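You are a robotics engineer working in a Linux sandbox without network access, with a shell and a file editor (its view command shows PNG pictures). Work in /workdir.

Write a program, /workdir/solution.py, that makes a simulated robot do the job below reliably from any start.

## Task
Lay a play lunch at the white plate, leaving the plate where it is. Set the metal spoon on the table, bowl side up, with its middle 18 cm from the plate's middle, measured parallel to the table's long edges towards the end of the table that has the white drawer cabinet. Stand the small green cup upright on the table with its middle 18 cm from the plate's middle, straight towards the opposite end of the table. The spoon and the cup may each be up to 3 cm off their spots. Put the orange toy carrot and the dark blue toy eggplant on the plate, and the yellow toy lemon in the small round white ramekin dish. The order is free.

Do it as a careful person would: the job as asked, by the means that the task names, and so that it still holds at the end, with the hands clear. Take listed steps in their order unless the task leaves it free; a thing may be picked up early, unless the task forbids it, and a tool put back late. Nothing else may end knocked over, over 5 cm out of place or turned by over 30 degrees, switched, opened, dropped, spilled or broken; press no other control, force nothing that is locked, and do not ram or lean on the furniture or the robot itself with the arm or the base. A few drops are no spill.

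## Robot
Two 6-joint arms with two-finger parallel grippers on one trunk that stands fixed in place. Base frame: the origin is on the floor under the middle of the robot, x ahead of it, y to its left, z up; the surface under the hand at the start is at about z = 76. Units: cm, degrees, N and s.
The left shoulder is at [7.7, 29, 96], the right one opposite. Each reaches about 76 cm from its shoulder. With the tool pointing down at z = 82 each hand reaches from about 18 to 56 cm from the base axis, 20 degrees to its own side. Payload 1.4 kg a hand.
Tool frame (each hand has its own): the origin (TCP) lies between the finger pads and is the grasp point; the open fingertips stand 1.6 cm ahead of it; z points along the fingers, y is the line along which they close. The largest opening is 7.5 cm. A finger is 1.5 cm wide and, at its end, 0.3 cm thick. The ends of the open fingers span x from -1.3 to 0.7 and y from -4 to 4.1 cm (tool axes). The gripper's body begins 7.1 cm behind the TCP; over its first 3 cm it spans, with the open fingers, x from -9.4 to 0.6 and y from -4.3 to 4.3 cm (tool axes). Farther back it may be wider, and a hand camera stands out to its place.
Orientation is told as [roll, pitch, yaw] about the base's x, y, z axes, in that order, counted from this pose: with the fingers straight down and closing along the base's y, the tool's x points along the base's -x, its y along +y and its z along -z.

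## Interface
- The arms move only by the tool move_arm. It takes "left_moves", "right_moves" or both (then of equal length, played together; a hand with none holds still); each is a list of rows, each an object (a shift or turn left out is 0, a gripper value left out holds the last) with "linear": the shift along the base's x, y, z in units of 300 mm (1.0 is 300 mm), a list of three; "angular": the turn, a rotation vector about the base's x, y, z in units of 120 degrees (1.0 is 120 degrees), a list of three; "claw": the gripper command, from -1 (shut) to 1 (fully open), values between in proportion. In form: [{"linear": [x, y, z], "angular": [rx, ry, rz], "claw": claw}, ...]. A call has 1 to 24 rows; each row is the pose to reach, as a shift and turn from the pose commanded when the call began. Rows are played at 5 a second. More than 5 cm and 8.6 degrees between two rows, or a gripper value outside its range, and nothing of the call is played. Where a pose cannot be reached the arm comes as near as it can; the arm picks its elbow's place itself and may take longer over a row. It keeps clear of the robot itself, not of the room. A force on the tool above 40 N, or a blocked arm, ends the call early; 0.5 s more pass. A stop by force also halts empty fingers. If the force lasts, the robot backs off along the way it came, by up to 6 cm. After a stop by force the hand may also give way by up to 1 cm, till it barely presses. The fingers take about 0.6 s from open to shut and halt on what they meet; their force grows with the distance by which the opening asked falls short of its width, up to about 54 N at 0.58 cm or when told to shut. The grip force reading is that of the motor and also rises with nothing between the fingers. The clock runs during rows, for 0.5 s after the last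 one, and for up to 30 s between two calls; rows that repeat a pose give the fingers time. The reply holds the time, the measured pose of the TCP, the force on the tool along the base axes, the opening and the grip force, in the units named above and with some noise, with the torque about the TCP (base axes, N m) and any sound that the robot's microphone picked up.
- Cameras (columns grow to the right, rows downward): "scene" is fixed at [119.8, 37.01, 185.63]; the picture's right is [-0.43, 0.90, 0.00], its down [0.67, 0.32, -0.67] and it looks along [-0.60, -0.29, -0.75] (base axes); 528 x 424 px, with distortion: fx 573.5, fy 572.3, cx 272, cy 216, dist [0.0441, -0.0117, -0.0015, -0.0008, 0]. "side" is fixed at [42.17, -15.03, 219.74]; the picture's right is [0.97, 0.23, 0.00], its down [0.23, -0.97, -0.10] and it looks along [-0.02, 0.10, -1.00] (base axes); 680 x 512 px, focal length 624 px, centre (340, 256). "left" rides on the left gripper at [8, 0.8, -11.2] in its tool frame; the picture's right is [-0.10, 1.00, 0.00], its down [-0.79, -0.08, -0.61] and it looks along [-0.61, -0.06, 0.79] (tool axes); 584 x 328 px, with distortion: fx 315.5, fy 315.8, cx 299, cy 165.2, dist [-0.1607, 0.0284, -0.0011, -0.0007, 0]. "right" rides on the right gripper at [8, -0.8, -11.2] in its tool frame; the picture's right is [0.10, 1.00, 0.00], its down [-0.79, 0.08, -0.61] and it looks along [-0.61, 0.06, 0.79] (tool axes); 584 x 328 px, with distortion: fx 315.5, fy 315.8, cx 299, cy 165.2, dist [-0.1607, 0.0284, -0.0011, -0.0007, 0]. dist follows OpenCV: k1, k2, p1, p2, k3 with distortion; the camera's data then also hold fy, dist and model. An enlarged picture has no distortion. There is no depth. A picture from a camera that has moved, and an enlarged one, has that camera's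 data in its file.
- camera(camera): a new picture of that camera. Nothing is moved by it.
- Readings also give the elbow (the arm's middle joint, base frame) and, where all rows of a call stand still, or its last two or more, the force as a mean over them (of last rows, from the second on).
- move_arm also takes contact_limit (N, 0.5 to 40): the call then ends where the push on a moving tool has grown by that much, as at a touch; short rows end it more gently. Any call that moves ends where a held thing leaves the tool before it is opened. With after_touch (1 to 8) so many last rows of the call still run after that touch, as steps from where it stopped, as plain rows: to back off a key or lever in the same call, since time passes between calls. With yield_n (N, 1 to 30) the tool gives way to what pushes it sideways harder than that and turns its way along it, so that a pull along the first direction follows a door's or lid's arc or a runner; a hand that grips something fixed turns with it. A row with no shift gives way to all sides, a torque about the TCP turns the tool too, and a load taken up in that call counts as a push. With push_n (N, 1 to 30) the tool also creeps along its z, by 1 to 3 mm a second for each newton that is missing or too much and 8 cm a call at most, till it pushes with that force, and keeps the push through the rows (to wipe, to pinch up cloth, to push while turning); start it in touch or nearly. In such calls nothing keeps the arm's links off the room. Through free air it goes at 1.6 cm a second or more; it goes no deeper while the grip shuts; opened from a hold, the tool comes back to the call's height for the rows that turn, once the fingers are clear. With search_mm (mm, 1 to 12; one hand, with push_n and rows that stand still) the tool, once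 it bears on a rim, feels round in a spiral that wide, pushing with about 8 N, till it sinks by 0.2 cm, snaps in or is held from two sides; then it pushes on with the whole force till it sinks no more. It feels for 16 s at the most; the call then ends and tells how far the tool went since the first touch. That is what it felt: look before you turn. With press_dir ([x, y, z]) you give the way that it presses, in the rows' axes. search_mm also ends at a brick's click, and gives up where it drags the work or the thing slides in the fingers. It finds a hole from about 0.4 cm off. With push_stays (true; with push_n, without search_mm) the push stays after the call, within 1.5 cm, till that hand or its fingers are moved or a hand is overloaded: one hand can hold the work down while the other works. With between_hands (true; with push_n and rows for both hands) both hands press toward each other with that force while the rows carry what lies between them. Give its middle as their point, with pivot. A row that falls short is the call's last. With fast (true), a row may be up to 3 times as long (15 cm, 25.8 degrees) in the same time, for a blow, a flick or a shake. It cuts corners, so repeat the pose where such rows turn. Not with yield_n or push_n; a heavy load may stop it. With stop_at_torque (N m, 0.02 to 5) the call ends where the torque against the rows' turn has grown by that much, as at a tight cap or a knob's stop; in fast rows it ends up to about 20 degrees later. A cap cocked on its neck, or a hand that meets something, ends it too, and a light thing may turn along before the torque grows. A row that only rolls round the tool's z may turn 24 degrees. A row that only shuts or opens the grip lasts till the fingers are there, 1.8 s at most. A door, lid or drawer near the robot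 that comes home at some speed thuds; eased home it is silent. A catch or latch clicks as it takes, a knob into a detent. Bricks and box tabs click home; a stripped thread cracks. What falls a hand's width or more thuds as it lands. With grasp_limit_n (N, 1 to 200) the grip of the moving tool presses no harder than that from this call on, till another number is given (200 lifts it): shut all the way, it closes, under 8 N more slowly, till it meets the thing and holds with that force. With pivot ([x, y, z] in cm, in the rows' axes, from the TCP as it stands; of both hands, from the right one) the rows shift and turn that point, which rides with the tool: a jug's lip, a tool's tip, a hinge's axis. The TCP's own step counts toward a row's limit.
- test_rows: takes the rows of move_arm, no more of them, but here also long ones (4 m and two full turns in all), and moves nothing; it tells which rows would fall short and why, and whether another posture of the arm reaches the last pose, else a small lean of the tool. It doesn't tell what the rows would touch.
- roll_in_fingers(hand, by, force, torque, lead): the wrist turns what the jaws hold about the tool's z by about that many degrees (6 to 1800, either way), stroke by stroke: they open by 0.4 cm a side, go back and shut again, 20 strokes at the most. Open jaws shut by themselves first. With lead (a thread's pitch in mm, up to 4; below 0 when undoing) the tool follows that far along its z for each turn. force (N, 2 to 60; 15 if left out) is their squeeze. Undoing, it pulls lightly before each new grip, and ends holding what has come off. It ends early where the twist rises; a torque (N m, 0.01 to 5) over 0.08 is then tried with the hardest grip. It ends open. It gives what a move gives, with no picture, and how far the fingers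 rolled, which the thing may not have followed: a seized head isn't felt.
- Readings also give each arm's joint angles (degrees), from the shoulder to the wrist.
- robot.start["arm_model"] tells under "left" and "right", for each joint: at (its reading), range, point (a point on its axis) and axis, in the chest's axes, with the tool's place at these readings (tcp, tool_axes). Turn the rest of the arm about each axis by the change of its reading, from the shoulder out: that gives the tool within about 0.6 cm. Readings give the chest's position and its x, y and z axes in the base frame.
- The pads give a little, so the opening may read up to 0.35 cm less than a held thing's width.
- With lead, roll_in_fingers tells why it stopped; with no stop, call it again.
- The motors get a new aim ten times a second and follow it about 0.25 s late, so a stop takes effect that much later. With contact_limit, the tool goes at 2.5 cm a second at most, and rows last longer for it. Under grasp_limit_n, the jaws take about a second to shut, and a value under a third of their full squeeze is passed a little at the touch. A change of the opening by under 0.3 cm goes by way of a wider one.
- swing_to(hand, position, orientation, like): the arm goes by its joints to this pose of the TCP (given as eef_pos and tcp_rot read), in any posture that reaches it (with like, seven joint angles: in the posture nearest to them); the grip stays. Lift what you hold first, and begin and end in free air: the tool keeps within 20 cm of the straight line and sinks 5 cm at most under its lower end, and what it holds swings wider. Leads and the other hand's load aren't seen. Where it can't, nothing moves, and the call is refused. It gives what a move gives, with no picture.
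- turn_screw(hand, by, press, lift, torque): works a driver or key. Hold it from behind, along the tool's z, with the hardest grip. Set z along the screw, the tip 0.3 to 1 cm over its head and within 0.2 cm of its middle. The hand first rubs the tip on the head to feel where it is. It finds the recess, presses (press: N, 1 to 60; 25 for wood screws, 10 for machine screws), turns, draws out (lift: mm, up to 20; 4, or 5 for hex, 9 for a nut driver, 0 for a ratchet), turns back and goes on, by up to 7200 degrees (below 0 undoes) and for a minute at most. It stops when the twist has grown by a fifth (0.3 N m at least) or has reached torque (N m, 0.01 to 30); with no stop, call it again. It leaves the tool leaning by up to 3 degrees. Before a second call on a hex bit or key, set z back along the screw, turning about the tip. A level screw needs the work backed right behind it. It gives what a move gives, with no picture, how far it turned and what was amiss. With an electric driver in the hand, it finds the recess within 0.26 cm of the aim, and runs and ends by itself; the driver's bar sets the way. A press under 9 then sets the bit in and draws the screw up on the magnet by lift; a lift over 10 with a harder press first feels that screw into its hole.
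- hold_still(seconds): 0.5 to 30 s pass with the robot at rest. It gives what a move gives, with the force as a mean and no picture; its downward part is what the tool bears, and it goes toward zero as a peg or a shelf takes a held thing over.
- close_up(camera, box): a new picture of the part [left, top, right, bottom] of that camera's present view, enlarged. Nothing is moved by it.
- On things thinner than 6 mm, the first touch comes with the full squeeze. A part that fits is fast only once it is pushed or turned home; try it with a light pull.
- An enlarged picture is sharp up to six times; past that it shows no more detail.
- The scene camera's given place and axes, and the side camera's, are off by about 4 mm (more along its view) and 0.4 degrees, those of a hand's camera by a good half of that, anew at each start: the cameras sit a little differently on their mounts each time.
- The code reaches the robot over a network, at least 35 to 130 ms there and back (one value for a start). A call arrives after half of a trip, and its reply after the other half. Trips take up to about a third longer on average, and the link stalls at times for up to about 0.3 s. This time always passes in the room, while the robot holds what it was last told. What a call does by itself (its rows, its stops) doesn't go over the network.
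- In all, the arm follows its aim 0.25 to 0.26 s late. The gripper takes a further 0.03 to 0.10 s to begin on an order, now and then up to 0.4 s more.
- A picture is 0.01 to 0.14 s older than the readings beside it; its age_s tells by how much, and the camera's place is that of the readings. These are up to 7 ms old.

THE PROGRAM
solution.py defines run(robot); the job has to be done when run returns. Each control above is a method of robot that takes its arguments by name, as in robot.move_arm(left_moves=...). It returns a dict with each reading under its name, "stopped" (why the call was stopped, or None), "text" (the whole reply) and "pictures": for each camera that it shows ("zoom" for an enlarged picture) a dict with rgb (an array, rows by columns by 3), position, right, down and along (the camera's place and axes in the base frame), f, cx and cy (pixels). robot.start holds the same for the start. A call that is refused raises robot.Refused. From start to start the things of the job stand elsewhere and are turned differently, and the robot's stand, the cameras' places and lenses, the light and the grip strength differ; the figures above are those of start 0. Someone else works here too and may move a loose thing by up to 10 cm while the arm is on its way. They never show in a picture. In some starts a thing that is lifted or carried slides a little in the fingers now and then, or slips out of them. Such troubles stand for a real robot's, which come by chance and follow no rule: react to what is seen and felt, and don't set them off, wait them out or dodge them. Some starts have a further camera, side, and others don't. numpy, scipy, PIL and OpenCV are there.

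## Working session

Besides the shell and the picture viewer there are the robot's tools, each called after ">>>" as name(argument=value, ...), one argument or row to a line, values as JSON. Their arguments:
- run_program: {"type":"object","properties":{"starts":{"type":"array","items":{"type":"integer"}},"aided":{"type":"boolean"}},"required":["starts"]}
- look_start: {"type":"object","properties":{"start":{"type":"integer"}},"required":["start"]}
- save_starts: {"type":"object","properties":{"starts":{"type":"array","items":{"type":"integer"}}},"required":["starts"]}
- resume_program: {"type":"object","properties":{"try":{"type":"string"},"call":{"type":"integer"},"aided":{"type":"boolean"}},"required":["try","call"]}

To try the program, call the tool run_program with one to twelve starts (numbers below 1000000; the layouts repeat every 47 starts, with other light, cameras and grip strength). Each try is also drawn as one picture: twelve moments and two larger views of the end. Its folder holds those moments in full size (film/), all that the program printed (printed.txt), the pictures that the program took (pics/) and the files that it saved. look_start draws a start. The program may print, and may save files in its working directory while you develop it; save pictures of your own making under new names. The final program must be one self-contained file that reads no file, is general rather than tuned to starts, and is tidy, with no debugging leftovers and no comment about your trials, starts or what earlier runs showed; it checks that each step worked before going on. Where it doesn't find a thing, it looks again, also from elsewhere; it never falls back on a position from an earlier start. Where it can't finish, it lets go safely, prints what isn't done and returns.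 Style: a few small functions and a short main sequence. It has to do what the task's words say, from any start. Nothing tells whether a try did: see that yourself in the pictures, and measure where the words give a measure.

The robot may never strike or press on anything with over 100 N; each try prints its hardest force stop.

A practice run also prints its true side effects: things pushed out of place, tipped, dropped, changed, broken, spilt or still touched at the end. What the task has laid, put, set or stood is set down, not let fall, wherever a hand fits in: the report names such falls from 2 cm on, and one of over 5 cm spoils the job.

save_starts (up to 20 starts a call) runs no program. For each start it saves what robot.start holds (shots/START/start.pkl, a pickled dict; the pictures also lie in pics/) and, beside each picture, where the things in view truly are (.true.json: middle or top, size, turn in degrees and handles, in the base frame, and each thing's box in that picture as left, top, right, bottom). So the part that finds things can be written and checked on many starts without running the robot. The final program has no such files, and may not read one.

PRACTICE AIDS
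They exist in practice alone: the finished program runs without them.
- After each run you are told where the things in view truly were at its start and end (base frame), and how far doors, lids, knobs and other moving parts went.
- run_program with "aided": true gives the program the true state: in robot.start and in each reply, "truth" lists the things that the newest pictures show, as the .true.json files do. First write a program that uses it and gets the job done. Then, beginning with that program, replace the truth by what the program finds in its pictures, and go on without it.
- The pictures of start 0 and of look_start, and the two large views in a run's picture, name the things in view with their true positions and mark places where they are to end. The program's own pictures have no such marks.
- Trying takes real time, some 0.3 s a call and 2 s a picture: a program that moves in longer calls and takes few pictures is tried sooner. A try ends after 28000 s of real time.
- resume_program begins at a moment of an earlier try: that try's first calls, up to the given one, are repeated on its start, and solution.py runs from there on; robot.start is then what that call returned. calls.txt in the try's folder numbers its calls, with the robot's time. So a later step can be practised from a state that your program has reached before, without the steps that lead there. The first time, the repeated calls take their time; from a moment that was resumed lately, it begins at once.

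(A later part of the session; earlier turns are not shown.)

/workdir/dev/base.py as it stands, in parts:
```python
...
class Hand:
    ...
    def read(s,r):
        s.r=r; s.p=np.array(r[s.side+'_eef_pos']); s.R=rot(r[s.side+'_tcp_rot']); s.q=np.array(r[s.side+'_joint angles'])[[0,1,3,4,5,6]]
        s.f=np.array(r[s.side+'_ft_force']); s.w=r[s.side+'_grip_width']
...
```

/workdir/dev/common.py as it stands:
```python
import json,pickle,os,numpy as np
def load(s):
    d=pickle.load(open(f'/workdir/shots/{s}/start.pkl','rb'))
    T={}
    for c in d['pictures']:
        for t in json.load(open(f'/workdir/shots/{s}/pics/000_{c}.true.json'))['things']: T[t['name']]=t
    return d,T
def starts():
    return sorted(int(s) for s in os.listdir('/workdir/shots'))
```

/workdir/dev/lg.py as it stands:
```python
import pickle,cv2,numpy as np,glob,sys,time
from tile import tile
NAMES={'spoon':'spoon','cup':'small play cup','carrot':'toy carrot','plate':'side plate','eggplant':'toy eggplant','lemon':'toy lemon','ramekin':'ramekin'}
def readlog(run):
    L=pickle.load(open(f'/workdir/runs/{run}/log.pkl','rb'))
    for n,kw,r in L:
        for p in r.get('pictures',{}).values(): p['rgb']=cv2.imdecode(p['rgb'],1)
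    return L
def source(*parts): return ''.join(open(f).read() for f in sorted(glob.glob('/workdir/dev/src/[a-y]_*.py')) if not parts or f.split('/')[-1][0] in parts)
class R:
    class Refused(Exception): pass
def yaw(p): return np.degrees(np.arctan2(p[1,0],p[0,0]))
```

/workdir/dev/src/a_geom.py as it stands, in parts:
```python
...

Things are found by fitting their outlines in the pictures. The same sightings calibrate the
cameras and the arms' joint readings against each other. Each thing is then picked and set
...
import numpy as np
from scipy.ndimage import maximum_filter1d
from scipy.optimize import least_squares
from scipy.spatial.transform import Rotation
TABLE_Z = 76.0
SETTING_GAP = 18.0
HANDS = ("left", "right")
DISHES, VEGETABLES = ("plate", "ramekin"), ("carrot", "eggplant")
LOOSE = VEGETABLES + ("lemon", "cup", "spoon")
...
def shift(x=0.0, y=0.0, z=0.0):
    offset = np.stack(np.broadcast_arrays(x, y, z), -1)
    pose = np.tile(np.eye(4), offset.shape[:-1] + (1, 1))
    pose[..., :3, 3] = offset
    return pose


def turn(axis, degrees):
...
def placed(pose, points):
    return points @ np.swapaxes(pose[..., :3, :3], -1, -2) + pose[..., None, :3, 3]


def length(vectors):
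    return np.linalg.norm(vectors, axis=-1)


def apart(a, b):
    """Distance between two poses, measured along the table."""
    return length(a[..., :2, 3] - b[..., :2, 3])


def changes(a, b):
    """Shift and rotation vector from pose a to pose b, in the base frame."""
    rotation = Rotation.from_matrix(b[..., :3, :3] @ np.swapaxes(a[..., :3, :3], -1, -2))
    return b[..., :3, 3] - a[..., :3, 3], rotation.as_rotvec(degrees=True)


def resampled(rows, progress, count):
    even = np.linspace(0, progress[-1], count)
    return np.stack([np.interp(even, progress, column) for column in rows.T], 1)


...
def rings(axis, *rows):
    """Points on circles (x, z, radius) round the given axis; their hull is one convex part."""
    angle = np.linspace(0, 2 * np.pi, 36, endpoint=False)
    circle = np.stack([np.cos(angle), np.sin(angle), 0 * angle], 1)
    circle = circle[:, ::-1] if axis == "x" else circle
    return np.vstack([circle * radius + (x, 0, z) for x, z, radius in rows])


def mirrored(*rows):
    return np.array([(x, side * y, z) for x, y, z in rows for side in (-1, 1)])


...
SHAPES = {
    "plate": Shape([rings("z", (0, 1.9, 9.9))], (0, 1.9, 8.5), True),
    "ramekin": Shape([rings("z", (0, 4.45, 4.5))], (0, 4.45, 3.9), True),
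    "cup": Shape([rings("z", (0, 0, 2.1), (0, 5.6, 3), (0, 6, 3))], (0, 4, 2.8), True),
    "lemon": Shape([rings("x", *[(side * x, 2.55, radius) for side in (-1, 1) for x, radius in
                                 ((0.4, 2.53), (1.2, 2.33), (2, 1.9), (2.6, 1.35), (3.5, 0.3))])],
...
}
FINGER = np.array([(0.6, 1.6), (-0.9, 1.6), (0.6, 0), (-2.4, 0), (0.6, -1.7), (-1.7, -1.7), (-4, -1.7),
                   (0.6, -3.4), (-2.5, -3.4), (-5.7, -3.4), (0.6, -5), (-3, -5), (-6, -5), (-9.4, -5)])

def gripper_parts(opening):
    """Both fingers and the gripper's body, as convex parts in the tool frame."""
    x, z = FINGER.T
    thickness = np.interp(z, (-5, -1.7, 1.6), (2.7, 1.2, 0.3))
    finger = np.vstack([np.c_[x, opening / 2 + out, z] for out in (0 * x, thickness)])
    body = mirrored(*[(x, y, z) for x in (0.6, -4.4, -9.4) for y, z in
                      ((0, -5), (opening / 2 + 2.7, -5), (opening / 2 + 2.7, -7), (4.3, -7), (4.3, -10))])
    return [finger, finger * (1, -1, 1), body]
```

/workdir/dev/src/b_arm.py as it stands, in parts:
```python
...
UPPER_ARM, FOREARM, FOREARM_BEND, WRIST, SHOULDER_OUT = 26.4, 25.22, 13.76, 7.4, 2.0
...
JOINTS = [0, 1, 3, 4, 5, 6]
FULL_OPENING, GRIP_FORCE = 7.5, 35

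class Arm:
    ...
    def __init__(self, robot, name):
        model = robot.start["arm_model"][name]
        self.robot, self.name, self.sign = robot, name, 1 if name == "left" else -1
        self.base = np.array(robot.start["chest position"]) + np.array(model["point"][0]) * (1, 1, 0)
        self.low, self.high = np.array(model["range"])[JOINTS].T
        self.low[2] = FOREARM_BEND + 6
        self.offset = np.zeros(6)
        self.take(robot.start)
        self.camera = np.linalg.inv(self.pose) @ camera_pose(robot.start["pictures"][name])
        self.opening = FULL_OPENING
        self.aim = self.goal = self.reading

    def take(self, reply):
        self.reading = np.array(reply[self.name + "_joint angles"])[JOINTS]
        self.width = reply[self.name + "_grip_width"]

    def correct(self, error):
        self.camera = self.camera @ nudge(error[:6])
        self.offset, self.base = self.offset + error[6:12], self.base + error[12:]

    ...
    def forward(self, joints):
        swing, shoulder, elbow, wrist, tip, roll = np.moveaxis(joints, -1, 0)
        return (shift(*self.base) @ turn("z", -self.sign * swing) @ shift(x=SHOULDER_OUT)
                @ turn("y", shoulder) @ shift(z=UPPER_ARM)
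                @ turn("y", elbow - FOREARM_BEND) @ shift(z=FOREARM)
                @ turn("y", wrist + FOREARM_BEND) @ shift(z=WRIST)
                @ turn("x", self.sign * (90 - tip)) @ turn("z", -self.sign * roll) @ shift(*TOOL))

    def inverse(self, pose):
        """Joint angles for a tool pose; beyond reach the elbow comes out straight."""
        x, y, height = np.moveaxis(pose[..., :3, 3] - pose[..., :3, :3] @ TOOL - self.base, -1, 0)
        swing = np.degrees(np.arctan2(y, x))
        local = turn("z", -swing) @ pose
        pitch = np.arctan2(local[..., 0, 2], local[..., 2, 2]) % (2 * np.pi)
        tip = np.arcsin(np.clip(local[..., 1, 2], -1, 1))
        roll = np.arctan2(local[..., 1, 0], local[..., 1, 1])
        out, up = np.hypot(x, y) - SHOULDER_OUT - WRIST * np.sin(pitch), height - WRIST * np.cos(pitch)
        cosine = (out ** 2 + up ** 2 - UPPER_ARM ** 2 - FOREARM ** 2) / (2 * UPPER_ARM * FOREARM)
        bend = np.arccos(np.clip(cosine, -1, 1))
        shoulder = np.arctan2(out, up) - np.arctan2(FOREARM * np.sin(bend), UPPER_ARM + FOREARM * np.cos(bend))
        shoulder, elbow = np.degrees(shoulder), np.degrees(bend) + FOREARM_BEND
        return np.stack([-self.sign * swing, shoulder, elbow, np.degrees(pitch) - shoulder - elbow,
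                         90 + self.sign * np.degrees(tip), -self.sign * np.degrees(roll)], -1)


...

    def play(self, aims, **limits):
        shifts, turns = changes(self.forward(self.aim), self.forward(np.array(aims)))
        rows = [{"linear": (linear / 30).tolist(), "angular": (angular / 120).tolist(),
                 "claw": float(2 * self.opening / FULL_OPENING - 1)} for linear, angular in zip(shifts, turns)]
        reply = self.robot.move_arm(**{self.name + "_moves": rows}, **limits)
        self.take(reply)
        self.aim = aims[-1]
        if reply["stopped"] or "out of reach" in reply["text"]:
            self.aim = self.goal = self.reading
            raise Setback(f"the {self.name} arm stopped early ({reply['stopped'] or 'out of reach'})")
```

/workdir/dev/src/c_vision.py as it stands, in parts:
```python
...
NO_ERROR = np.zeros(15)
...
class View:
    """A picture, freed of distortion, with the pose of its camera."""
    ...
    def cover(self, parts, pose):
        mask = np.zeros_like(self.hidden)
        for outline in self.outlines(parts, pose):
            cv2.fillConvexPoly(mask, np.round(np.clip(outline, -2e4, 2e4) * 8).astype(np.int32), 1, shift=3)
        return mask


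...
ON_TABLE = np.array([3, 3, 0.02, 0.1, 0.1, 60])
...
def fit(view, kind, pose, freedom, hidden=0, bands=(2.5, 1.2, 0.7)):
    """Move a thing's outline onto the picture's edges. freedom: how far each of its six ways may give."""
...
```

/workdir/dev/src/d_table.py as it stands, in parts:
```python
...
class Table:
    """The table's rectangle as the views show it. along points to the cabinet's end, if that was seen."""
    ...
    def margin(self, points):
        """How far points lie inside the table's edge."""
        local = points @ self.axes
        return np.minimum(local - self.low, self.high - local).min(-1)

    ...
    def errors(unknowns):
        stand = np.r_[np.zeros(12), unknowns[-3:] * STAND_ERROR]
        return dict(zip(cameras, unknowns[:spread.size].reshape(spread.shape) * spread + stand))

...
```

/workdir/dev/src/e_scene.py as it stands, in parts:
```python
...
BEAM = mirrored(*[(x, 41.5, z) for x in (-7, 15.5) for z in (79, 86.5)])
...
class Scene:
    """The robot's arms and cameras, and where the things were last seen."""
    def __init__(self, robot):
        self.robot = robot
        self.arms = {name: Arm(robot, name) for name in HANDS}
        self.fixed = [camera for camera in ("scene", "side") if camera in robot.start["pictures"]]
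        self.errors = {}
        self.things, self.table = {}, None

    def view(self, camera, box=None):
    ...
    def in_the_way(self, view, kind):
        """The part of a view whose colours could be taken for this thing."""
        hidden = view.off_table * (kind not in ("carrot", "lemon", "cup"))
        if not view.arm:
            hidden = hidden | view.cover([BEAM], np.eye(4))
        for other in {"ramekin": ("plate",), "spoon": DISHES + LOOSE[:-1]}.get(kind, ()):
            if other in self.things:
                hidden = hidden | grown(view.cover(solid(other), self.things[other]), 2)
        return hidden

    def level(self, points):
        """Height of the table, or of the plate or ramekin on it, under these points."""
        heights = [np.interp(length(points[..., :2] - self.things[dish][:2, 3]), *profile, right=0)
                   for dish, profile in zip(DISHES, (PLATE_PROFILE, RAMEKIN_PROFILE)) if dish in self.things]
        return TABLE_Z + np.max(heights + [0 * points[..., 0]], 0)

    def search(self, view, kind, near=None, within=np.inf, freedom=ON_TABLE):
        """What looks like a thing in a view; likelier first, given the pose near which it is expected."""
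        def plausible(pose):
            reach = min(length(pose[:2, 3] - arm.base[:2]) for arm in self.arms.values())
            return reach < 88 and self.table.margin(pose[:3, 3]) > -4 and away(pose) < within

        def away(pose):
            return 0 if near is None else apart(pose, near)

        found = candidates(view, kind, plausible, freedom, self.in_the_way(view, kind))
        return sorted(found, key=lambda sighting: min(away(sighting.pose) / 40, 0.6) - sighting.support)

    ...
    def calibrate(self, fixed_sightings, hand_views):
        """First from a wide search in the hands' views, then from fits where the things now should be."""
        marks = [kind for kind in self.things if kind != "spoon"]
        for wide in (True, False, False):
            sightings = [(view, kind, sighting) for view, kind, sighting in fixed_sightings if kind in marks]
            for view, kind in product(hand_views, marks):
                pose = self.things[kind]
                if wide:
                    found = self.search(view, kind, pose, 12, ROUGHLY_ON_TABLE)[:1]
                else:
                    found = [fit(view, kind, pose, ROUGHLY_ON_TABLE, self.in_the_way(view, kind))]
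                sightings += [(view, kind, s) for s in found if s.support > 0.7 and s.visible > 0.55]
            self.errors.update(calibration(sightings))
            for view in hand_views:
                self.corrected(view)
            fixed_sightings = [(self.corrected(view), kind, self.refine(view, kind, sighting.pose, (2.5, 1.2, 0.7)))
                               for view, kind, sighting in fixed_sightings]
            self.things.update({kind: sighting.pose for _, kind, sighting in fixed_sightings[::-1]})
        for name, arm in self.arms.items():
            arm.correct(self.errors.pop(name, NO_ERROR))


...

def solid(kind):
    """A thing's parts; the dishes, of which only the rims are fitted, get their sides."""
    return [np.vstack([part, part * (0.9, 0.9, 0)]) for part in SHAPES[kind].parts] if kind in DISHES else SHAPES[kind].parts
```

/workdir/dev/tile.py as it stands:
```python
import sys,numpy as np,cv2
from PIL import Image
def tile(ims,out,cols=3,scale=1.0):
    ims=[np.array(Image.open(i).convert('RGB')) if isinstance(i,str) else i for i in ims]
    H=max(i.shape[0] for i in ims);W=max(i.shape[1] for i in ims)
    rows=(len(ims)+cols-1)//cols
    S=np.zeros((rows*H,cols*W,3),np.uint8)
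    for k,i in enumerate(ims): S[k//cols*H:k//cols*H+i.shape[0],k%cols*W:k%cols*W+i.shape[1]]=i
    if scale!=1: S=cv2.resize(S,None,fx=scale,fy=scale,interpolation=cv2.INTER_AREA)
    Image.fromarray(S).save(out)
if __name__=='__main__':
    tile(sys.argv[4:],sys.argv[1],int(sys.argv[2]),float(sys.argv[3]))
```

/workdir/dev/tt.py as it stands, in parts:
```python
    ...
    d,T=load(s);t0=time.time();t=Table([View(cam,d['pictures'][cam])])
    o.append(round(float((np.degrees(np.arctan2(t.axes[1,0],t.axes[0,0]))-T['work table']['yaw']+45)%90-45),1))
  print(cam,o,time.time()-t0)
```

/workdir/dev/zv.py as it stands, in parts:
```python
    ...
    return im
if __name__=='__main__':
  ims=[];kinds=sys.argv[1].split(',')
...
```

```bash
cd /workdir/dev; cat > src/f_plan.py <<'E'


# ---------------------------------------------------------------- planning

# x, z: where the pads take the thing; width: its width there; gap: how much wider the fingers
# open to let go; surface: height of what it is to lie on; slack: how far from its goal it may be put.
Grip = namedtuple("Grip", "x z width gap surface slack")
GRIPS = {"carrot": Grip(1.7, 1.6, 3.9, 1.2, 0.9, 4.6), "eggplant": Grip(1.2, 1.3, 3.0, 1.2, 0.9, 4.6),
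         "lemon": Grip(0, 2.6, 5.1, 0.6, 1.1, 0), "cup": Grip(0, 3.9, 6.0, 1.5, 0, 1.6),
         "spoon": Grip(-1.5, 1.0, 0.8, 1.6, 0, 1.6)}
PAD = np.array([-0.3, 0, 0.6])
HAND_CAMERA = mirrored(*[(x, 2.3, z) for x in (7.4, 10.3) for z in (-10.8, -13.8)])
TILTS = (-20, -10, 0, 10, 20, 30, 38, 44, 50, 55, 60)
STANDOFF, HOPELESS = 7.5, 100.0
Plan = namedtuple("Plan", "arm stance hold places")


class Relief:
    """The heights of all that a hand must keep clear of, apart from one thing."""
    CELL, CORNER, SIZE = 0.25, np.array([-50, -120]), (680, 960)

    def __init__(self, scene, without=None):
        grid = np.stack(np.indices(self.SIZE), -1) * self.CELL + self.CORNER
        heights = scene.level(grid).astype(np.float32)
        clutter = scene.table.clutter
        blocks = [scene.beam] + [rings("z", (0, 14, 6)) + arm.base for arm in scene.arms.values()]
        blocks += [placed(pose, part) for kind, pose in scene.things.items()
                   if kind not in DISHES + (without,) for part in SHAPES[kind].parts]
        heights[self.cells(clutter)] = TABLE_Z + 4
        for block in blocks:
            outline = cv2.convexHull(np.stack(self.cells(block)[::-1], 1).astype(np.int32))
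            heights = np.maximum(heights, cv2.fillConvexPoly(np.zeros_like(heights), outline, block[:, 2].max()))
        self.widened = {cells: cv2.dilate(heights, cv2.getStructuringElement(cv2.MORPH_ELLIPSE, (2 * cells + 1,) * 2))
                        for cells in (0, 2, 4, 10)}

    def cells(self, points):
        index = np.round((points[..., :2] - self.CORNER) / self.CELL).astype(int)
        return tuple(np.clip(index[..., i], 0, self.SIZE[i] - 1) for i in (0, 1))

    def lift(self, poses, points, margin=0.0):
        """How far points must rise at each pose to clear all that lies within margin of them."""
        points = placed(poses, points)
        return (self.widened[round(margin / self.CELL)][self.cells(points)] - points[..., 2]).max(-1)


def hand_points(opening):
    return np.vstack(gripper_parts(opening) + [HAND_CAMERA])


def thing_points(kind):
    return np.vstack([part[::3] if len(part) > 36 else part for part in solid(kind)])


def wide_opening(kind):
    return min(GRIPS[kind].width + 2.8, FULL_OPENING)


def awkwardness(scene, arm, tools):
    """The cost of tool poses: joints near their ends, a stretched or leaning arm, a wrist off the table."""
    joints = arm.inverse(tools)
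    room = np.minimum(joints - arm.low, arm.high - joints)
    wrist = (tools @ (0, 0, -20, 1))[..., :3]
    astray = np.minimum(-scene.table.margin(wrist) - 3, length(wrist[..., :2] - arm.base[:2]) - 28) > 0
    return (3 * np.exp(-room / 9).sum(-1) + 3 * np.exp(-room[..., 2] / 18) + ((joints[..., 4] - 90) / 30) ** 2
            + (joints[..., 5] / 150) ** 2 + 6 * astray + HOPELESS * (room.min(-1) < 3))


def holds(kind):
    """Tool poses in the thing's frame for taking it, with their costs."""
    grip = GRIPS[kind]
    side, tilt = np.array(list(product((0, 180) if kind in VEGETABLES + ("spoon",) else (0,), TILTS))).T
    tools = shift(grip.x, 0, grip.z) @ turn("z", side) @ turn("y", 180 - tilt) @ shift(*-PAD)
    lowest = placed(tools, gripper_parts(0)[0])[..., 2].min(-1)
    return shift(z=np.maximum((0.1 if kind == "spoon" else 0.3) - lowest, 0)) @ tools, ((tilt - 15) / 35) ** 2


def stances(kind):
    """The turns that leave a thing's shape as it is."""
    return turn("z", np.arange(0, 360, {"cup": 15, "lemon": 180}.get(kind, 360)))


def pick_costs(scene, relief, arm, kind, tools):
    backs = tools[..., None, :, :] @ shift(z=-np.linspace(0, STANDOFF, 4))
    points = hand_points(wide_opening(kind))
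    crowded = [relief.lift(backs, points, margin).max(-1) > 0 for margin in (0, 0.5, 1)]
    return (awkwardness(scene, arm, backs).max(-1) + np.tensordot((HOPELESS, 5, 1.5), crowded, 1)
            + 2 * np.maximum(relief.lift(tools, HAND_CAMERA, 1) + 1, 0))


def goal_places(scene, kind):
    """The poses in which a thing would lie as asked, their costs, and the surface's height."""
    grip, goal = GRIPS[kind], scene.goal(kind)
    steps = np.linspace(-grip.slack, grip.slack, 7 if kind in VEGETABLES else 5 if grip.slack else 1)
    x, y, yaw = np.array([row for row in product(steps, steps, range(0, 360, 10))
                          if np.hypot(*row[:2]) <= grip.slack]).T
    poses = goal @ turn("z", yaw) @ shift(x, y)
    if kind in VEGETABLES:
        # Each leaves half of the plate to the other.
        costs = 0.8 * (abs(y) - 3) ** 2 + 0.15 * x ** 2
    else:
        costs = 1.5 * (x ** 2 + y ** 2)
    if kind == "spoon":
        costs = costs + 3 * (poses[:, :3, 0] @ scene.table.along) ** 2
    return poses, costs, grip.surface


def free_places(scene, around, radius, step):
    """Poses on the bare table, well inside its edge."""
    steps = np.arange(-radius, radius + 0.1, step)
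    x, y, yaw = np.array(list(product(steps, steps, range(0, 360, 30)))).T
    poses = shift(around[0] + x, around[1] + y, TABLE_Z) @ turn("z", yaw)
    poses = poses[scene.table.margin(poses[:, :3, 3]) > 8]
    return poses, 0.02 * length(poses[:, :2, 3] - around[:2]), 0.0


def put_options(scene, relief, arm, kind, hold, places, count=250):
    """The best tool poses for setting a thing down that is held so, with their costs and place numbers."""
    poses, costs, surface = places
    grip, body = GRIPS[kind], thing_points(kind)
    pitches = np.array([0, -6, 6, -12, 12] if kind in VEGETABLES else [0, -5, 5] if kind == "spoon" else [0])
    pitched = turn("y", pitches)
    pitched = shift(z=surface - placed(pitched, body)[..., 2].min(-1)) @ pitched
    things = (poses[:, None] @ pitched).reshape(-1, 4, 4)
    costs = (costs[:, None] + abs(pitches) / 4).ravel() + awkwardness(scene, arm, things @ hold)
    best = np.argsort(costs)[:count if kind in ("lemon", "cup") else 3 * count]
    things, costs, hand = things[best], costs[best], hand_points(grip.width + grip.gap)
    rest, near = (np.maximum(relief.lift(things, body, margin), 0) for margin in (0, 1))
    clear, clearer = (np.maximum(relief.lift(things @ hold, hand, margin) + 0.1 * bool(surface), rest) for margin in (0, 0.5))
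    clear = np.maximum(clear, relief.lift(things @ hold, HAND_CAMERA, 1) + 0.4)
    costs = (costs + 4 * clear + np.minimum(np.maximum(clearer - clear, 0), 2) + np.minimum(near - rest, 3)
             + HOPELESS * ((rest > (0.8 if surface else 0.05)) | (clear > (1.3 if surface else 0.3))))
    return shift(z=clear) @ things @ hold, costs, best // len(pitches)


def plans(scene, kind):
    """Ways to bring a thing to its goal, best first; by way of a spot in between where that is far easier."""
    relief, goal, options = Relief(scene, kind), goal_places(scene, kind), []
    for arm, (hold, cost) in product(scene.arms.values(), list(zip(*holds(kind)))):
        picks = cost + pick_costs(scene, relief, arm, kind, scene.things[kind] @ stances(kind) @ hold)
        put = put_options(scene, relief, arm, kind, hold, goal)[1].min()
        options.append((picks.min(), put, Plan(arm, stances(kind)[picks.argmin()], hold, None)))
    ranked = [(pick + put, plan) for pick, put, plan in options]
    if min(cost for cost, _ in ranked) > 25:
        ranked += relay_plans(scene, relief, kind, options)
    return [(cost, plan) for cost, plan in sorted(ranked, key=lambda option: option[0]) if cost < HOPELESS]


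def relay_plans(scene, relief, kind, options):
    poses, _, _ = free_places(scene, (scene.things[kind] + scene.goal(kind))[:3, 3] / 2, 24, 6)
    poses = poses[relief.lift(poses, thing_points(kind), 2.5) < 0.05]
    if not len(poses):
        return []
    onward = np.min([put + pick_costs(scene, relief, plan.arm, kind, poses @ plan.hold)
                     for _, put, plan in sorted(options, key=lambda option: option[1])[:5]], 0)
    places = poses, onward + 12, 0.0
    return [(pick + put_options(scene, relief, plan.arm, kind, plan.hold, places)[1].min(), plan._replace(places=places))
            for pick, _, plan in sorted(options, key=lambda option: option[0])[:6]]


def route(relief, arm, start, end, points, clearance):
    """Joint angles from start to end that keep the points so far above all that lies on the way."""
    if clearance > 2:
        tools = arm.forward(np.linspace(start, end, 40))
    else:
        tools = arm.forward(np.linspace(start, end, 40))
        tools[:, 2, 3] = np.linspace(*tools[[0, -1], 2, 3], len(tools))
    needed = np.minimum(tools[:, 2, 3] + np.maximum(relief.lift(tools, points, 2.5) + clearance, 0), 103)
    slopes = length(tools[:, None, :2, 3] - tools[None, :, :2, 3]) + 0.1 * abs(np.subtract.outer(*[range(len(tools))] * 2))
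    tools[:, 2, 3] = np.max(needed - slopes, 1)
    return np.vstack([np.clip(arm.inverse(tools), arm.low, arm.high - 2), end])
E
python3 - <<'E'
p='/workdir/dev/src/a_geom.py';s=open(p).read()
i=s.index("FINGER = ");j=s.index("    body = mirrored")
s=s[:i]+'''

def gripper_parts(opening):
    """Both fingers and the gripper's body, as convex parts in the tool frame."""
    z, across = np.array(list(product((1.6, 1.1, 0.6, 0, -0.6, -1.2, -2, -3.4, -5), (0, 0.5, 1)))).T
    x = 0.6 - across * np.interp(z, (-5, -3.4, 1.6), (10, 6.3, 1.5))
    thickness = np.interp(z, (-5, -1.7, 1.6), (2.7, 1.2, 0.3))
    finger = np.vstack([np.c_[x, opening / 2 + thickness, z], np.c_[x, opening / 2 + 0 * z, z][::2]])
'''+s[j:]
s=s.replace("from scipy.ndimage import maximum_filter1d\n","")
open(p,'w').write(s)
p='/workdir/dev/src/b_arm.py';s=open(p).read()
s=s.replace("self.low[2] = FOREARM_BEND + 6","self.low[2] = FOREARM_BEND + LEAST_BEND").replace("FULL_OPENING, GRIP","LEAST_BEND = 10\nFULL_OPENING, GRIP")
s=s.replace("np.arccos(np.clip(cosine, -1, 1))","np.arccos(np.clip(cosine, -1, np.cos(np.radians(LEAST_BEND))))").replace("beyond reach the elbow comes out straight.","beyond reach the elbow is at its least bend.")
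i=s.index("    def play(")
s=s[:i]+'''    def rows(self, aims):
        shifts, turns = changes(self.forward(self.aim), self.forward(np.array(aims)))
        return {self.name + "_moves": [{"linear": (linear / 30).tolist(), "angular": (angular / 120).tolist(),
                                        "claw": float(2 * self.opening / FULL_OPENING - 1)}
                                       for linear, angular in zip(shifts, turns)]}

    def can_follow(self, path):
        progress = np.r_[0, np.cumsum(length(np.diff(path, axis=0)) + 1e-9)]
        aims = resampled(np.array(path), progress, 24) - self.offset
        return "fall short" not in self.robot.test_rows(**self.rows(aims))["text"]

    def play(self, aims, **limits):
        reply = self.robot.move_arm(**self.rows(aims), **limits)
'''+s[s.index("        self.take(reply)",i):]
open(p,'w').write(s)
p='/workdir/dev/src/e_scene.py';s=open(p).read()
s=s.replace("view.cover([BEAM], np.eye(4))","view.cover([self.beam], np.eye(4))")
s=s.replace("        self.things, self.table = {}, None\n","        self.things, self.table, self.beam = {}, None, BEAM\n")
s=s.replace('''        for name, arm in self.arms.items():
            arm.correct(''','''        self.beam = BEAM + np.mean([self.errors.get(name, NO_ERROR)[12:] for name in HANDS], 0)
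        for name, arm in self.arms.items():
            arm.correct(''')
s=s.replace('''    def search(self''','''    def goal(self, kind):
        """Where a thing is to go, or None if that is not known."""
        dish = self.things.get("ramekin" if kind == "lemon" else "plate")
        way = {"spoon": SETTING_GAP, "cup": -SETTING_GAP}.get(kind)
        if dish is None or way and self.table.along is None:
            return None
        return shift(*dish[:2, 3] + (way * self.table.along[:2] if way else 0), TABLE_Z)

    def search(self''')
i=s.index("def solid(kind)")
s=s[:i]+'''def solid(kind):
    """A thing's parts with what its outline leaves out: the dishes' sides, the underside of the spoon's bowl."""
    parts = SHAPES[kind].parts
    if kind in DISHES:
        return [np.vstack([parts[0], parts[0] * (0.9, 0.9, 0)])]
    return parts + [mirrored((6.3, 0.3, 0))] * (kind == "spoon")
'''
open(p,'w').write(s)
E
cat > tp.py <<'E'
# planner on the true layouts
from lg import *
from common import *
exec(source(*'abcdef'))
def world(s,rng=None):
    d,T=load(s);r=R();r.start=d;sc=Scene(r)
    sc.table=t=Table([View(c,d['pictures'][c]) for c in sc.fixed]);t.clutter=np.zeros((0,3))
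    a=np.radians(T['work table']['yaw']);t.along=np.array([np.cos(a),np.sin(a),0])
    v=View('side',d['pictures']['side'])
    for k,n in NAMES.items():
        p=shift(*T[n]['centre'][:2],76)@turn('z',T[n]['yaw'])
        if k in VEGETABLES:
            vs=[View(c,d['pictures'][c]) for c in sc.fixed]
            p=max((p,p@turn('z',180)),key=lambda p:sum(fit(v,k,p,ON_TABLE).support for v in vs))
        sc.things[k]=p
    return sc
def tilt(p): return np.degrees(np.arccos(-p[2,2]))
if __name__=='__main__':
  for s in map(int,sys.argv[1:]):
    sc=world(s);o=[];t0=time.time()
    for k in LOOSE:
      for step in range(2):
        P=plans(sc,k)
        if not P: o.append(k[:3]+' NONE');break
        c,p=P[0];tools,costs,_=put_options(sc,Relief(sc,k),p.arm,k,p.hold,p.places or goal_places(sc,k));t=tools[costs.argmin()]
        sc.things[k]=t@np.linalg.inv(p.hold)
        o.append(f"{k[:3]} {p.arm.name[0]}{'*' if p.places else ''} c{c:.0f} t{tilt(p.hold):.0f}/{tilt(t):.0f} z{sc.things[k][2,3]-76:.1f} d{apart(sc.things[k],sc.goal(k)):.1f} b{p.arm.inverse(t)[2]-13.76:.0f}")
        if not p.places: break
    print(s,' | '.join(o),f'{time.time()-t0:.0f}s',flush=True)
E
python3 tp.py $(seq 0 16) > o0.txt 2>&1 & python3 tp.py $(seq 17 33) >o1.txt 2>&1; wait; cat o0.txt o1.txt
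```

```text
0 car l c1 t10/10 z0.9 d3.4 b53 | egg l c2 t10/10 z0.9 d3.1 b41 | lem r c4 t20/20 z1.3 d0.0 b56 | cup l c0 t10/10 z0.0 d0.0 b65 | spo r c3 t10/10 z0.0 d0.0 b45 7s
1 car l c5 t38/44 z1.1 d3.1 b34 | egg l c10 t30/42 z1.9 d4.3 b30 | lem r c3 t10/10 z1.1 d0.0 b62 | cup l c1 t38/38 z0.0 d0.0 b43 | spo r c3 t30/30 z0.0 d0.0 b32 7s
2 car r c6 t44/44 z1.0 d3.1 b38 | egg r c9 t38/38 z0.9 d3.4 b35 | lem r c4 t10/10 z1.1 d0.0 b79 | cup l c2 t55/55 z0.0 d0.0 b42 | spo r c8 t20/25 z0.6 d1.6 b23 8s
3 car l c3 t0/0 z0.9 d3.4 b51 | egg l c3 t10/10 z0.9 d3.1 b39 | lem l c7 t44/44 z1.9 d0.0 b39 | cup l c1 t10/10 z0.0 d0.0 b57 | spo l c2 t30/30 z0.0 d0.0 b47 8s
4 car l c2 t0/0 z0.9 d3.4 b41 | egg l c11 t10/22 z1.4 d4.3 b35 | lem r c4 t10/10 z1.1 d0.0 b86 | cup l c1 t20/20 z0.0 d0.0 b56 | spo r c2 t30/30 z0.0 d0.0 b55 8s
5 car r c9 t20/32 z2.5 d3.4 b22 | egg l* c14 t0/0 z-0.0 d24.0 b64 | egg l c2 t44/44 z0.9 d3.1 b41 | lem r c4 t10/10 z1.1 d0.0 b72 | cup l c1 t38/38 z0.0 d0.0 b58 | spo r c6 t20/25 z0.5 d0.0 b26 11s
6 car l c3 t30/30 z1.0 d3.1 b47 | egg l c2 t30/30 z0.9 d3.1 b55 | lem r c3 t10/10 z1.1 d0.0 b69 | cup l c1 t30/30 z0.0 d0.0 b63 | spo l c2 t44/44 z0.0 d0.0 b48 9s
7 car l c6 t30/36 z1.6 d3.1 b28 | egg l c4 t38/38 z0.9 d3.4 b32 | lem r c4 t10/10 z1.1 d0.0 b56 | cup l c1 t30/30 z0.0 d0.0 b48 | spo r c2 t30/30 z0.0 d0.0 b45 8s
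8 car l c4 t20/26 z1.1 d3.1 b33 | egg l c2 t38/38 z0.9 d3.1 b48 | lem r c5 t20/20 z1.1 d0.0 b43 | cup l c2 t30/30 z0.0 d0.0 b42 | spo r c3 t38/38 z0.0 d0.0 b36 8s
9 car NONE | egg r c4 t50/50 z0.9 d3.1 b38 | lem r c4 t10/10 z1.1 d0.0 b51 | cup l c1 t30/30 z0.0 d0.0 b57 | spo r c4 t20/25 z0.6 d0.0 b29 8s
10 car l c5 t30/36 z1.1 d3.1 b32 | egg l c6 t38/38 z0.9 d3.4 b37 | lem r c3 t10/10 z1.1 d0.0 b81 | cup l c1 t38/38 z0.0 d0.0 b39 | spo l* c14 t10/10 z0.0 d40.4 b105 | spo r c2 t44/44 z0.0 d0.0 b35 10s
11 car r c1 t10/10 z0.9 d3.4 b61 | egg r c0 t20/20 z0.9 d3.1 b63 | lem r c3 t10/10 z1.1 d0.0 b96 | cup r c1 t30/30 z0.0 d0.0 b48 | spo r c1 t10/10 z0.0 d0.0 b67 8s
12 car r c2 t20/20 z1.0 d3.1 b54 | egg r c1 t20/20 z0.9 d3.1 b45 | lem r c4 t10/10 z1.1 d0.0 b111 | cup l c0 t20/20 z0.0 d0.0 b56 | spo r c2 t0/0 z0.0 d0.0 b36 9s
13 car l c2 t30/30 z1.0 d3.1 b48 | egg l c2 t20/20 z0.9 d3.1 b33 | lem r c4 t10/10 z1.1 d0.0 b84 | cup l c0 t30/30 z0.0 d0.0 b63 | spo l c2 t44/44 z0.0 d0.0 b50 8s
14 car l c5 t38/38 z1.0 d3.4 b43 | egg l c4 t44/44 z0.9 d3.1 b36 | lem r c4 t10/10 z1.1 d0.0 b46 | cup l c2 t44/44 z0.0 d0.0 b39 | spo l c12 t50/50 z0.0 d0.8 b26 8s
15 car l c2 t20/20 z1.0 d3.1 b54 | egg l c4 t10/10 z0.9 d3.1 b33 | lem r c5 t10/10 z1.1 d0.0 b29 | cup l c0 t20/20 z0.0 d0.0 b68 | spo r c5 t10/15 z0.6 d0.0 b33 8s
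16 car l c2 t30/30 z1.0 d3.1 b46 | egg l c1 t30/30 z0.9 d3.1 b61 | lem r c4 t10/10 z1.1 d0.0 b61 | cup l c0 t20/20 z0.0 d0.0 b57 | spo r c1 t20/20 z0.0 d0.0 b53 8s
17 car r c5 t44/50 z1.6 d3.1 b40 | egg r c7 t50/50 z0.9 d3.4 b44 | lem r c4 t10/10 z1.1 d0.0 b81 | cup l c2 t44/44 z0.0 d0.0 b45 | spo r c5 t20/25 z0.6 d0.8 b23 9s
18 car r c6 t50/50 z1.0 d3.4 b21 | egg l c6 t44/44 z0.9 d3.4 b29 | lem r c3 t10/10 z1.1 d0.0 b76 | cup l c2 t38/38 z0.0 d0.0 b36 | spo r c4 t44/44 z0.0 d0.0 b45 8s
19 car l c6 t30/42 z1.3 d3.1 b25 | egg l c8 t38/50 z1.3 d3.1 b24 | lem r c5 t30/30 z1.5 d0.0 b44 | cup l c1 t44/44 z0.0 d0.0 b52 | spo r c3 t30/35 z0.6 d0.0 b41 9s
20 car l* c21 t0/0 z0.0 d32.6 b59 | car r c8 t50/56 z1.4 d4.3 b31 | egg l* c20 t10/10 z-0.0 d38.6 b90 | egg r c8 t50/56 z1.5 d4.3 b25 | lem r c3 t10/10 z1.1 d0.0 b59 | cup l c8 t55/55 z0.0 d0.8 b25 | spo r c6 t44/49 z0.6 d0.8 b30 14s
21 car l c2 t10/10 z0.9 d3.4 b52 | egg l c5 t20/20 z0.9 d3.1 b41 | lem r c3 t10/10 z1.1 d0.0 b68 | cup l c0 t20/20 z0.0 d0.0 b55 | spo r c13 t20/25 z0.5 d1.6 b15 8s
22 car l* c16 t0/0 z0.0 d26.8 b51 | car l c4 t50/50 z1.0 d3.4 b34 | egg l* c17 t10/10 z-0.0 d21.8 b52 | egg l c5 t50/50 z0.9 d3.4 b21 | lem r c4 t20/20 z1.1 d0.0 b44 | cup l c2 t50/50 z0.0 d0.0 b45 | spo r c22 t30/35 z0.6 d1.6 b23 15s
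23 car r c2 t38/38 z1.0 d3.1 b50 | egg l c8 t30/42 z1.5 d3.4 b32 | lem r c3 t10/10 z1.1 d0.0 b49 | cup l c1 t38/38 z0.0 d0.0 b49 | spo r c3 t20/25 z0.6 d0.0 b42 8s
24 car l c6 t50/56 z1.6 d3.1 b36 | egg l c6 t44/44 z0.9 d3.4 b38 | lem r c4 t10/10 z1.1 d0.0 b88 | cup l c1 t44/44 z0.0 d0.0 b51 | spo r c16 t30/35 z0.6 d0.0 b38 8s
25 car l c4 t38/38 z1.0 d3.4 b43 | egg l c5 t38/44 z1.1 d3.1 b33 | lem r c6 t30/30 z1.5 d0.0 b53 | cup l c1 t38/38 z0.0 d0.0 b46 | spo r c3 t38/38 z0.0 d0.0 b39 8s
26 car l c2 t0/0 z0.9 d3.4 b45 | egg l c3 t20/20 z0.9 d3.4 b30 | lem r c4 t10/10 z1.1 d0.0 b85 | cup l c1 t20/20 z0.0 d0.0 b54 | spo l c3 t20/25 z0.6 d0.0 b33 8s
27 car r c10 t10/22 z1.5 d3.4 b20 | egg l c13 t38/50 z1.8 d4.3 b23 | lem r c4 t10/10 z1.1 d0.0 b79 | cup l c1 t38/38 z0.0 d0.0 b55 | spo r c5 t10/15 z0.6 d0.8 b21 7s
28 car l c2 t38/38 z1.0 d3.1 b51 | egg r c2 t44/44 z0.9 d3.4 b58 | lem r c4 t10/10 z1.1 d0.0 b58 | cup l c1 t30/30 z0.0 d0.0 b67 | spo r c1 t20/20 z0.0 d0.0 b49 7s
29 car l c2 t38/38 z1.0 d3.1 b41 | egg l c5 t44/44 z0.9 d3.4 b40 | lem r c4 t10/10 z1.1 d0.0 b45 | cup l c1 t38/38 z0.0 d0.0 b52 | spo r c2 t38/38 z0.0 d0.0 b47 9s
30 car l c2 t20/20 z1.0 d3.1 b51 | egg l c2 t30/30 z0.9 d3.1 b58 | lem r c3 t10/10 z1.1 d0.0 b80 | cup l c0 t20/20 z0.0 d0.0 b61 | spo r c1 t20/20 z0.0 d0.0 b53 8s
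31 car r c6 t20/32 z2.2 d3.1 b32 | egg r c2 t44/44 z0.9 d3.1 b63 | lem r c5 t20/20 z1.3 d0.0 b45 | cup l c1 t38/38 z0.0 d0.0 b59 | spo r c1 t20/20 z0.0 d0.0 b44 8s
32 car l c6 t38/44 z1.1 d3.1 b28 | egg l c8 t50/50 z0.9 d3.4 b37 | lem r c5 t10/10 z1.1 d0.0 b36 | cup l c1 t44/44 z0.0 d0.0 b51 | spo r c4 t30/30 z0.0 d0.0 b27 7s
33 car r c7 t50/56 z1.6 d3.1 b38 | egg r c2 t44/44 z0.9 d3.4 b37 | lem r c4 t20/20 z1.2 d0.0 b41 | cup l c3 t50/50 z0.0 d0.0 b43 | spo r* c13 t10/10 z0.0 d30.2 b70 | spo r c1 t38/38 z0.0 d0.0 b40 11s
```

```bash
cd /workdir/dev; python3 - <<'E'
from tp import *
np.set_printoptions(precision=1,suppress=True,linewidth=200)
sc=world(9);print({k:(p[:2,3],round(yaw(p))) for k,p in sc.things.items()})
k='carrot';rl=Relief(sc,k);H,c=holds(k);t=sc.things[k]@H
for a in sc.arms.values():
    print(awkwardness(sc,a,t));print(pick_costs(sc,rl,a,k,t))
print(rl.lift(t,hand_points(6.7)))
print([round(put_options(sc,rl,sc.arms['left'],k,h,goal_places(sc,k))[1].min()) for h in H])
print([round(put_options(sc,rl,sc.arms['right'],k,h,goal_places(sc,k))[1].min()) for h in H])
E
```

```text
{'spoon': (array([33.5, -2.7]), -30), 'cup': (array([40.4, 32.9]), -34), 'carrot': (array([37.1, 12. ]), 0), 'plate': (array([61.6,  9.8]), -90), 'eggplant': (array([36.8, 20.3]), -85), 'lemon': (array([ 33.7, -16.1]), -89), 'ramekin': (array([ 53.6, -36. ]), 113)}
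[   1.     0.3    0.1    0.1    0.3    0.5    0.9    1.2    1.6    2.     2.5  153.9  164.9  184.5  216.5  267.4  347.8  445.2  549.6  708.6  950.5 1184.4]
[ 212.9  107.4  106.7  106.6  106.8  107.1  107.6  108.2  109.2  112.7  116.3  260.4  271.4  291.   336.4  406.5  517.3  714.8  871.2 1077.7 1297.4 1573.5]
[109.7 108.  107.1 106.7   1.3   1.1   1.5   1.8   2.3   8.7   9.2 105.1 105.8 108.  117.5 124.6 138.8 161.2 191.  241.4 310.7 422.6]
[219.9 216.6 214.9 214.  107.9 107.7 114.1 114.5 115.4 118.7 122.  211.6 212.3 217.2 228.  239.6 263.  299.4 347.5 427.5 531.2 689.1]
[2.1 0.1 0.3 1.  1.2 1.4 1.5 1.6 1.7 1.8 1.9 2.  1.7 1.5 1.2 1.6 1.3 0.4 0.3 0.9 2.3 3.7]
[3, 4, 7, 10, 5, 2, 1, 1, 1, 1, 2, 7, 8, 9, 4, 2, 1, 1, 1, 1, 1, 2]
[108, 108, 107, 107, 107, 16, 7, 5, 4, 2, 3, 108, 108, 107, 107, 17, 5, 3, 2, 1, 1, 2]
```

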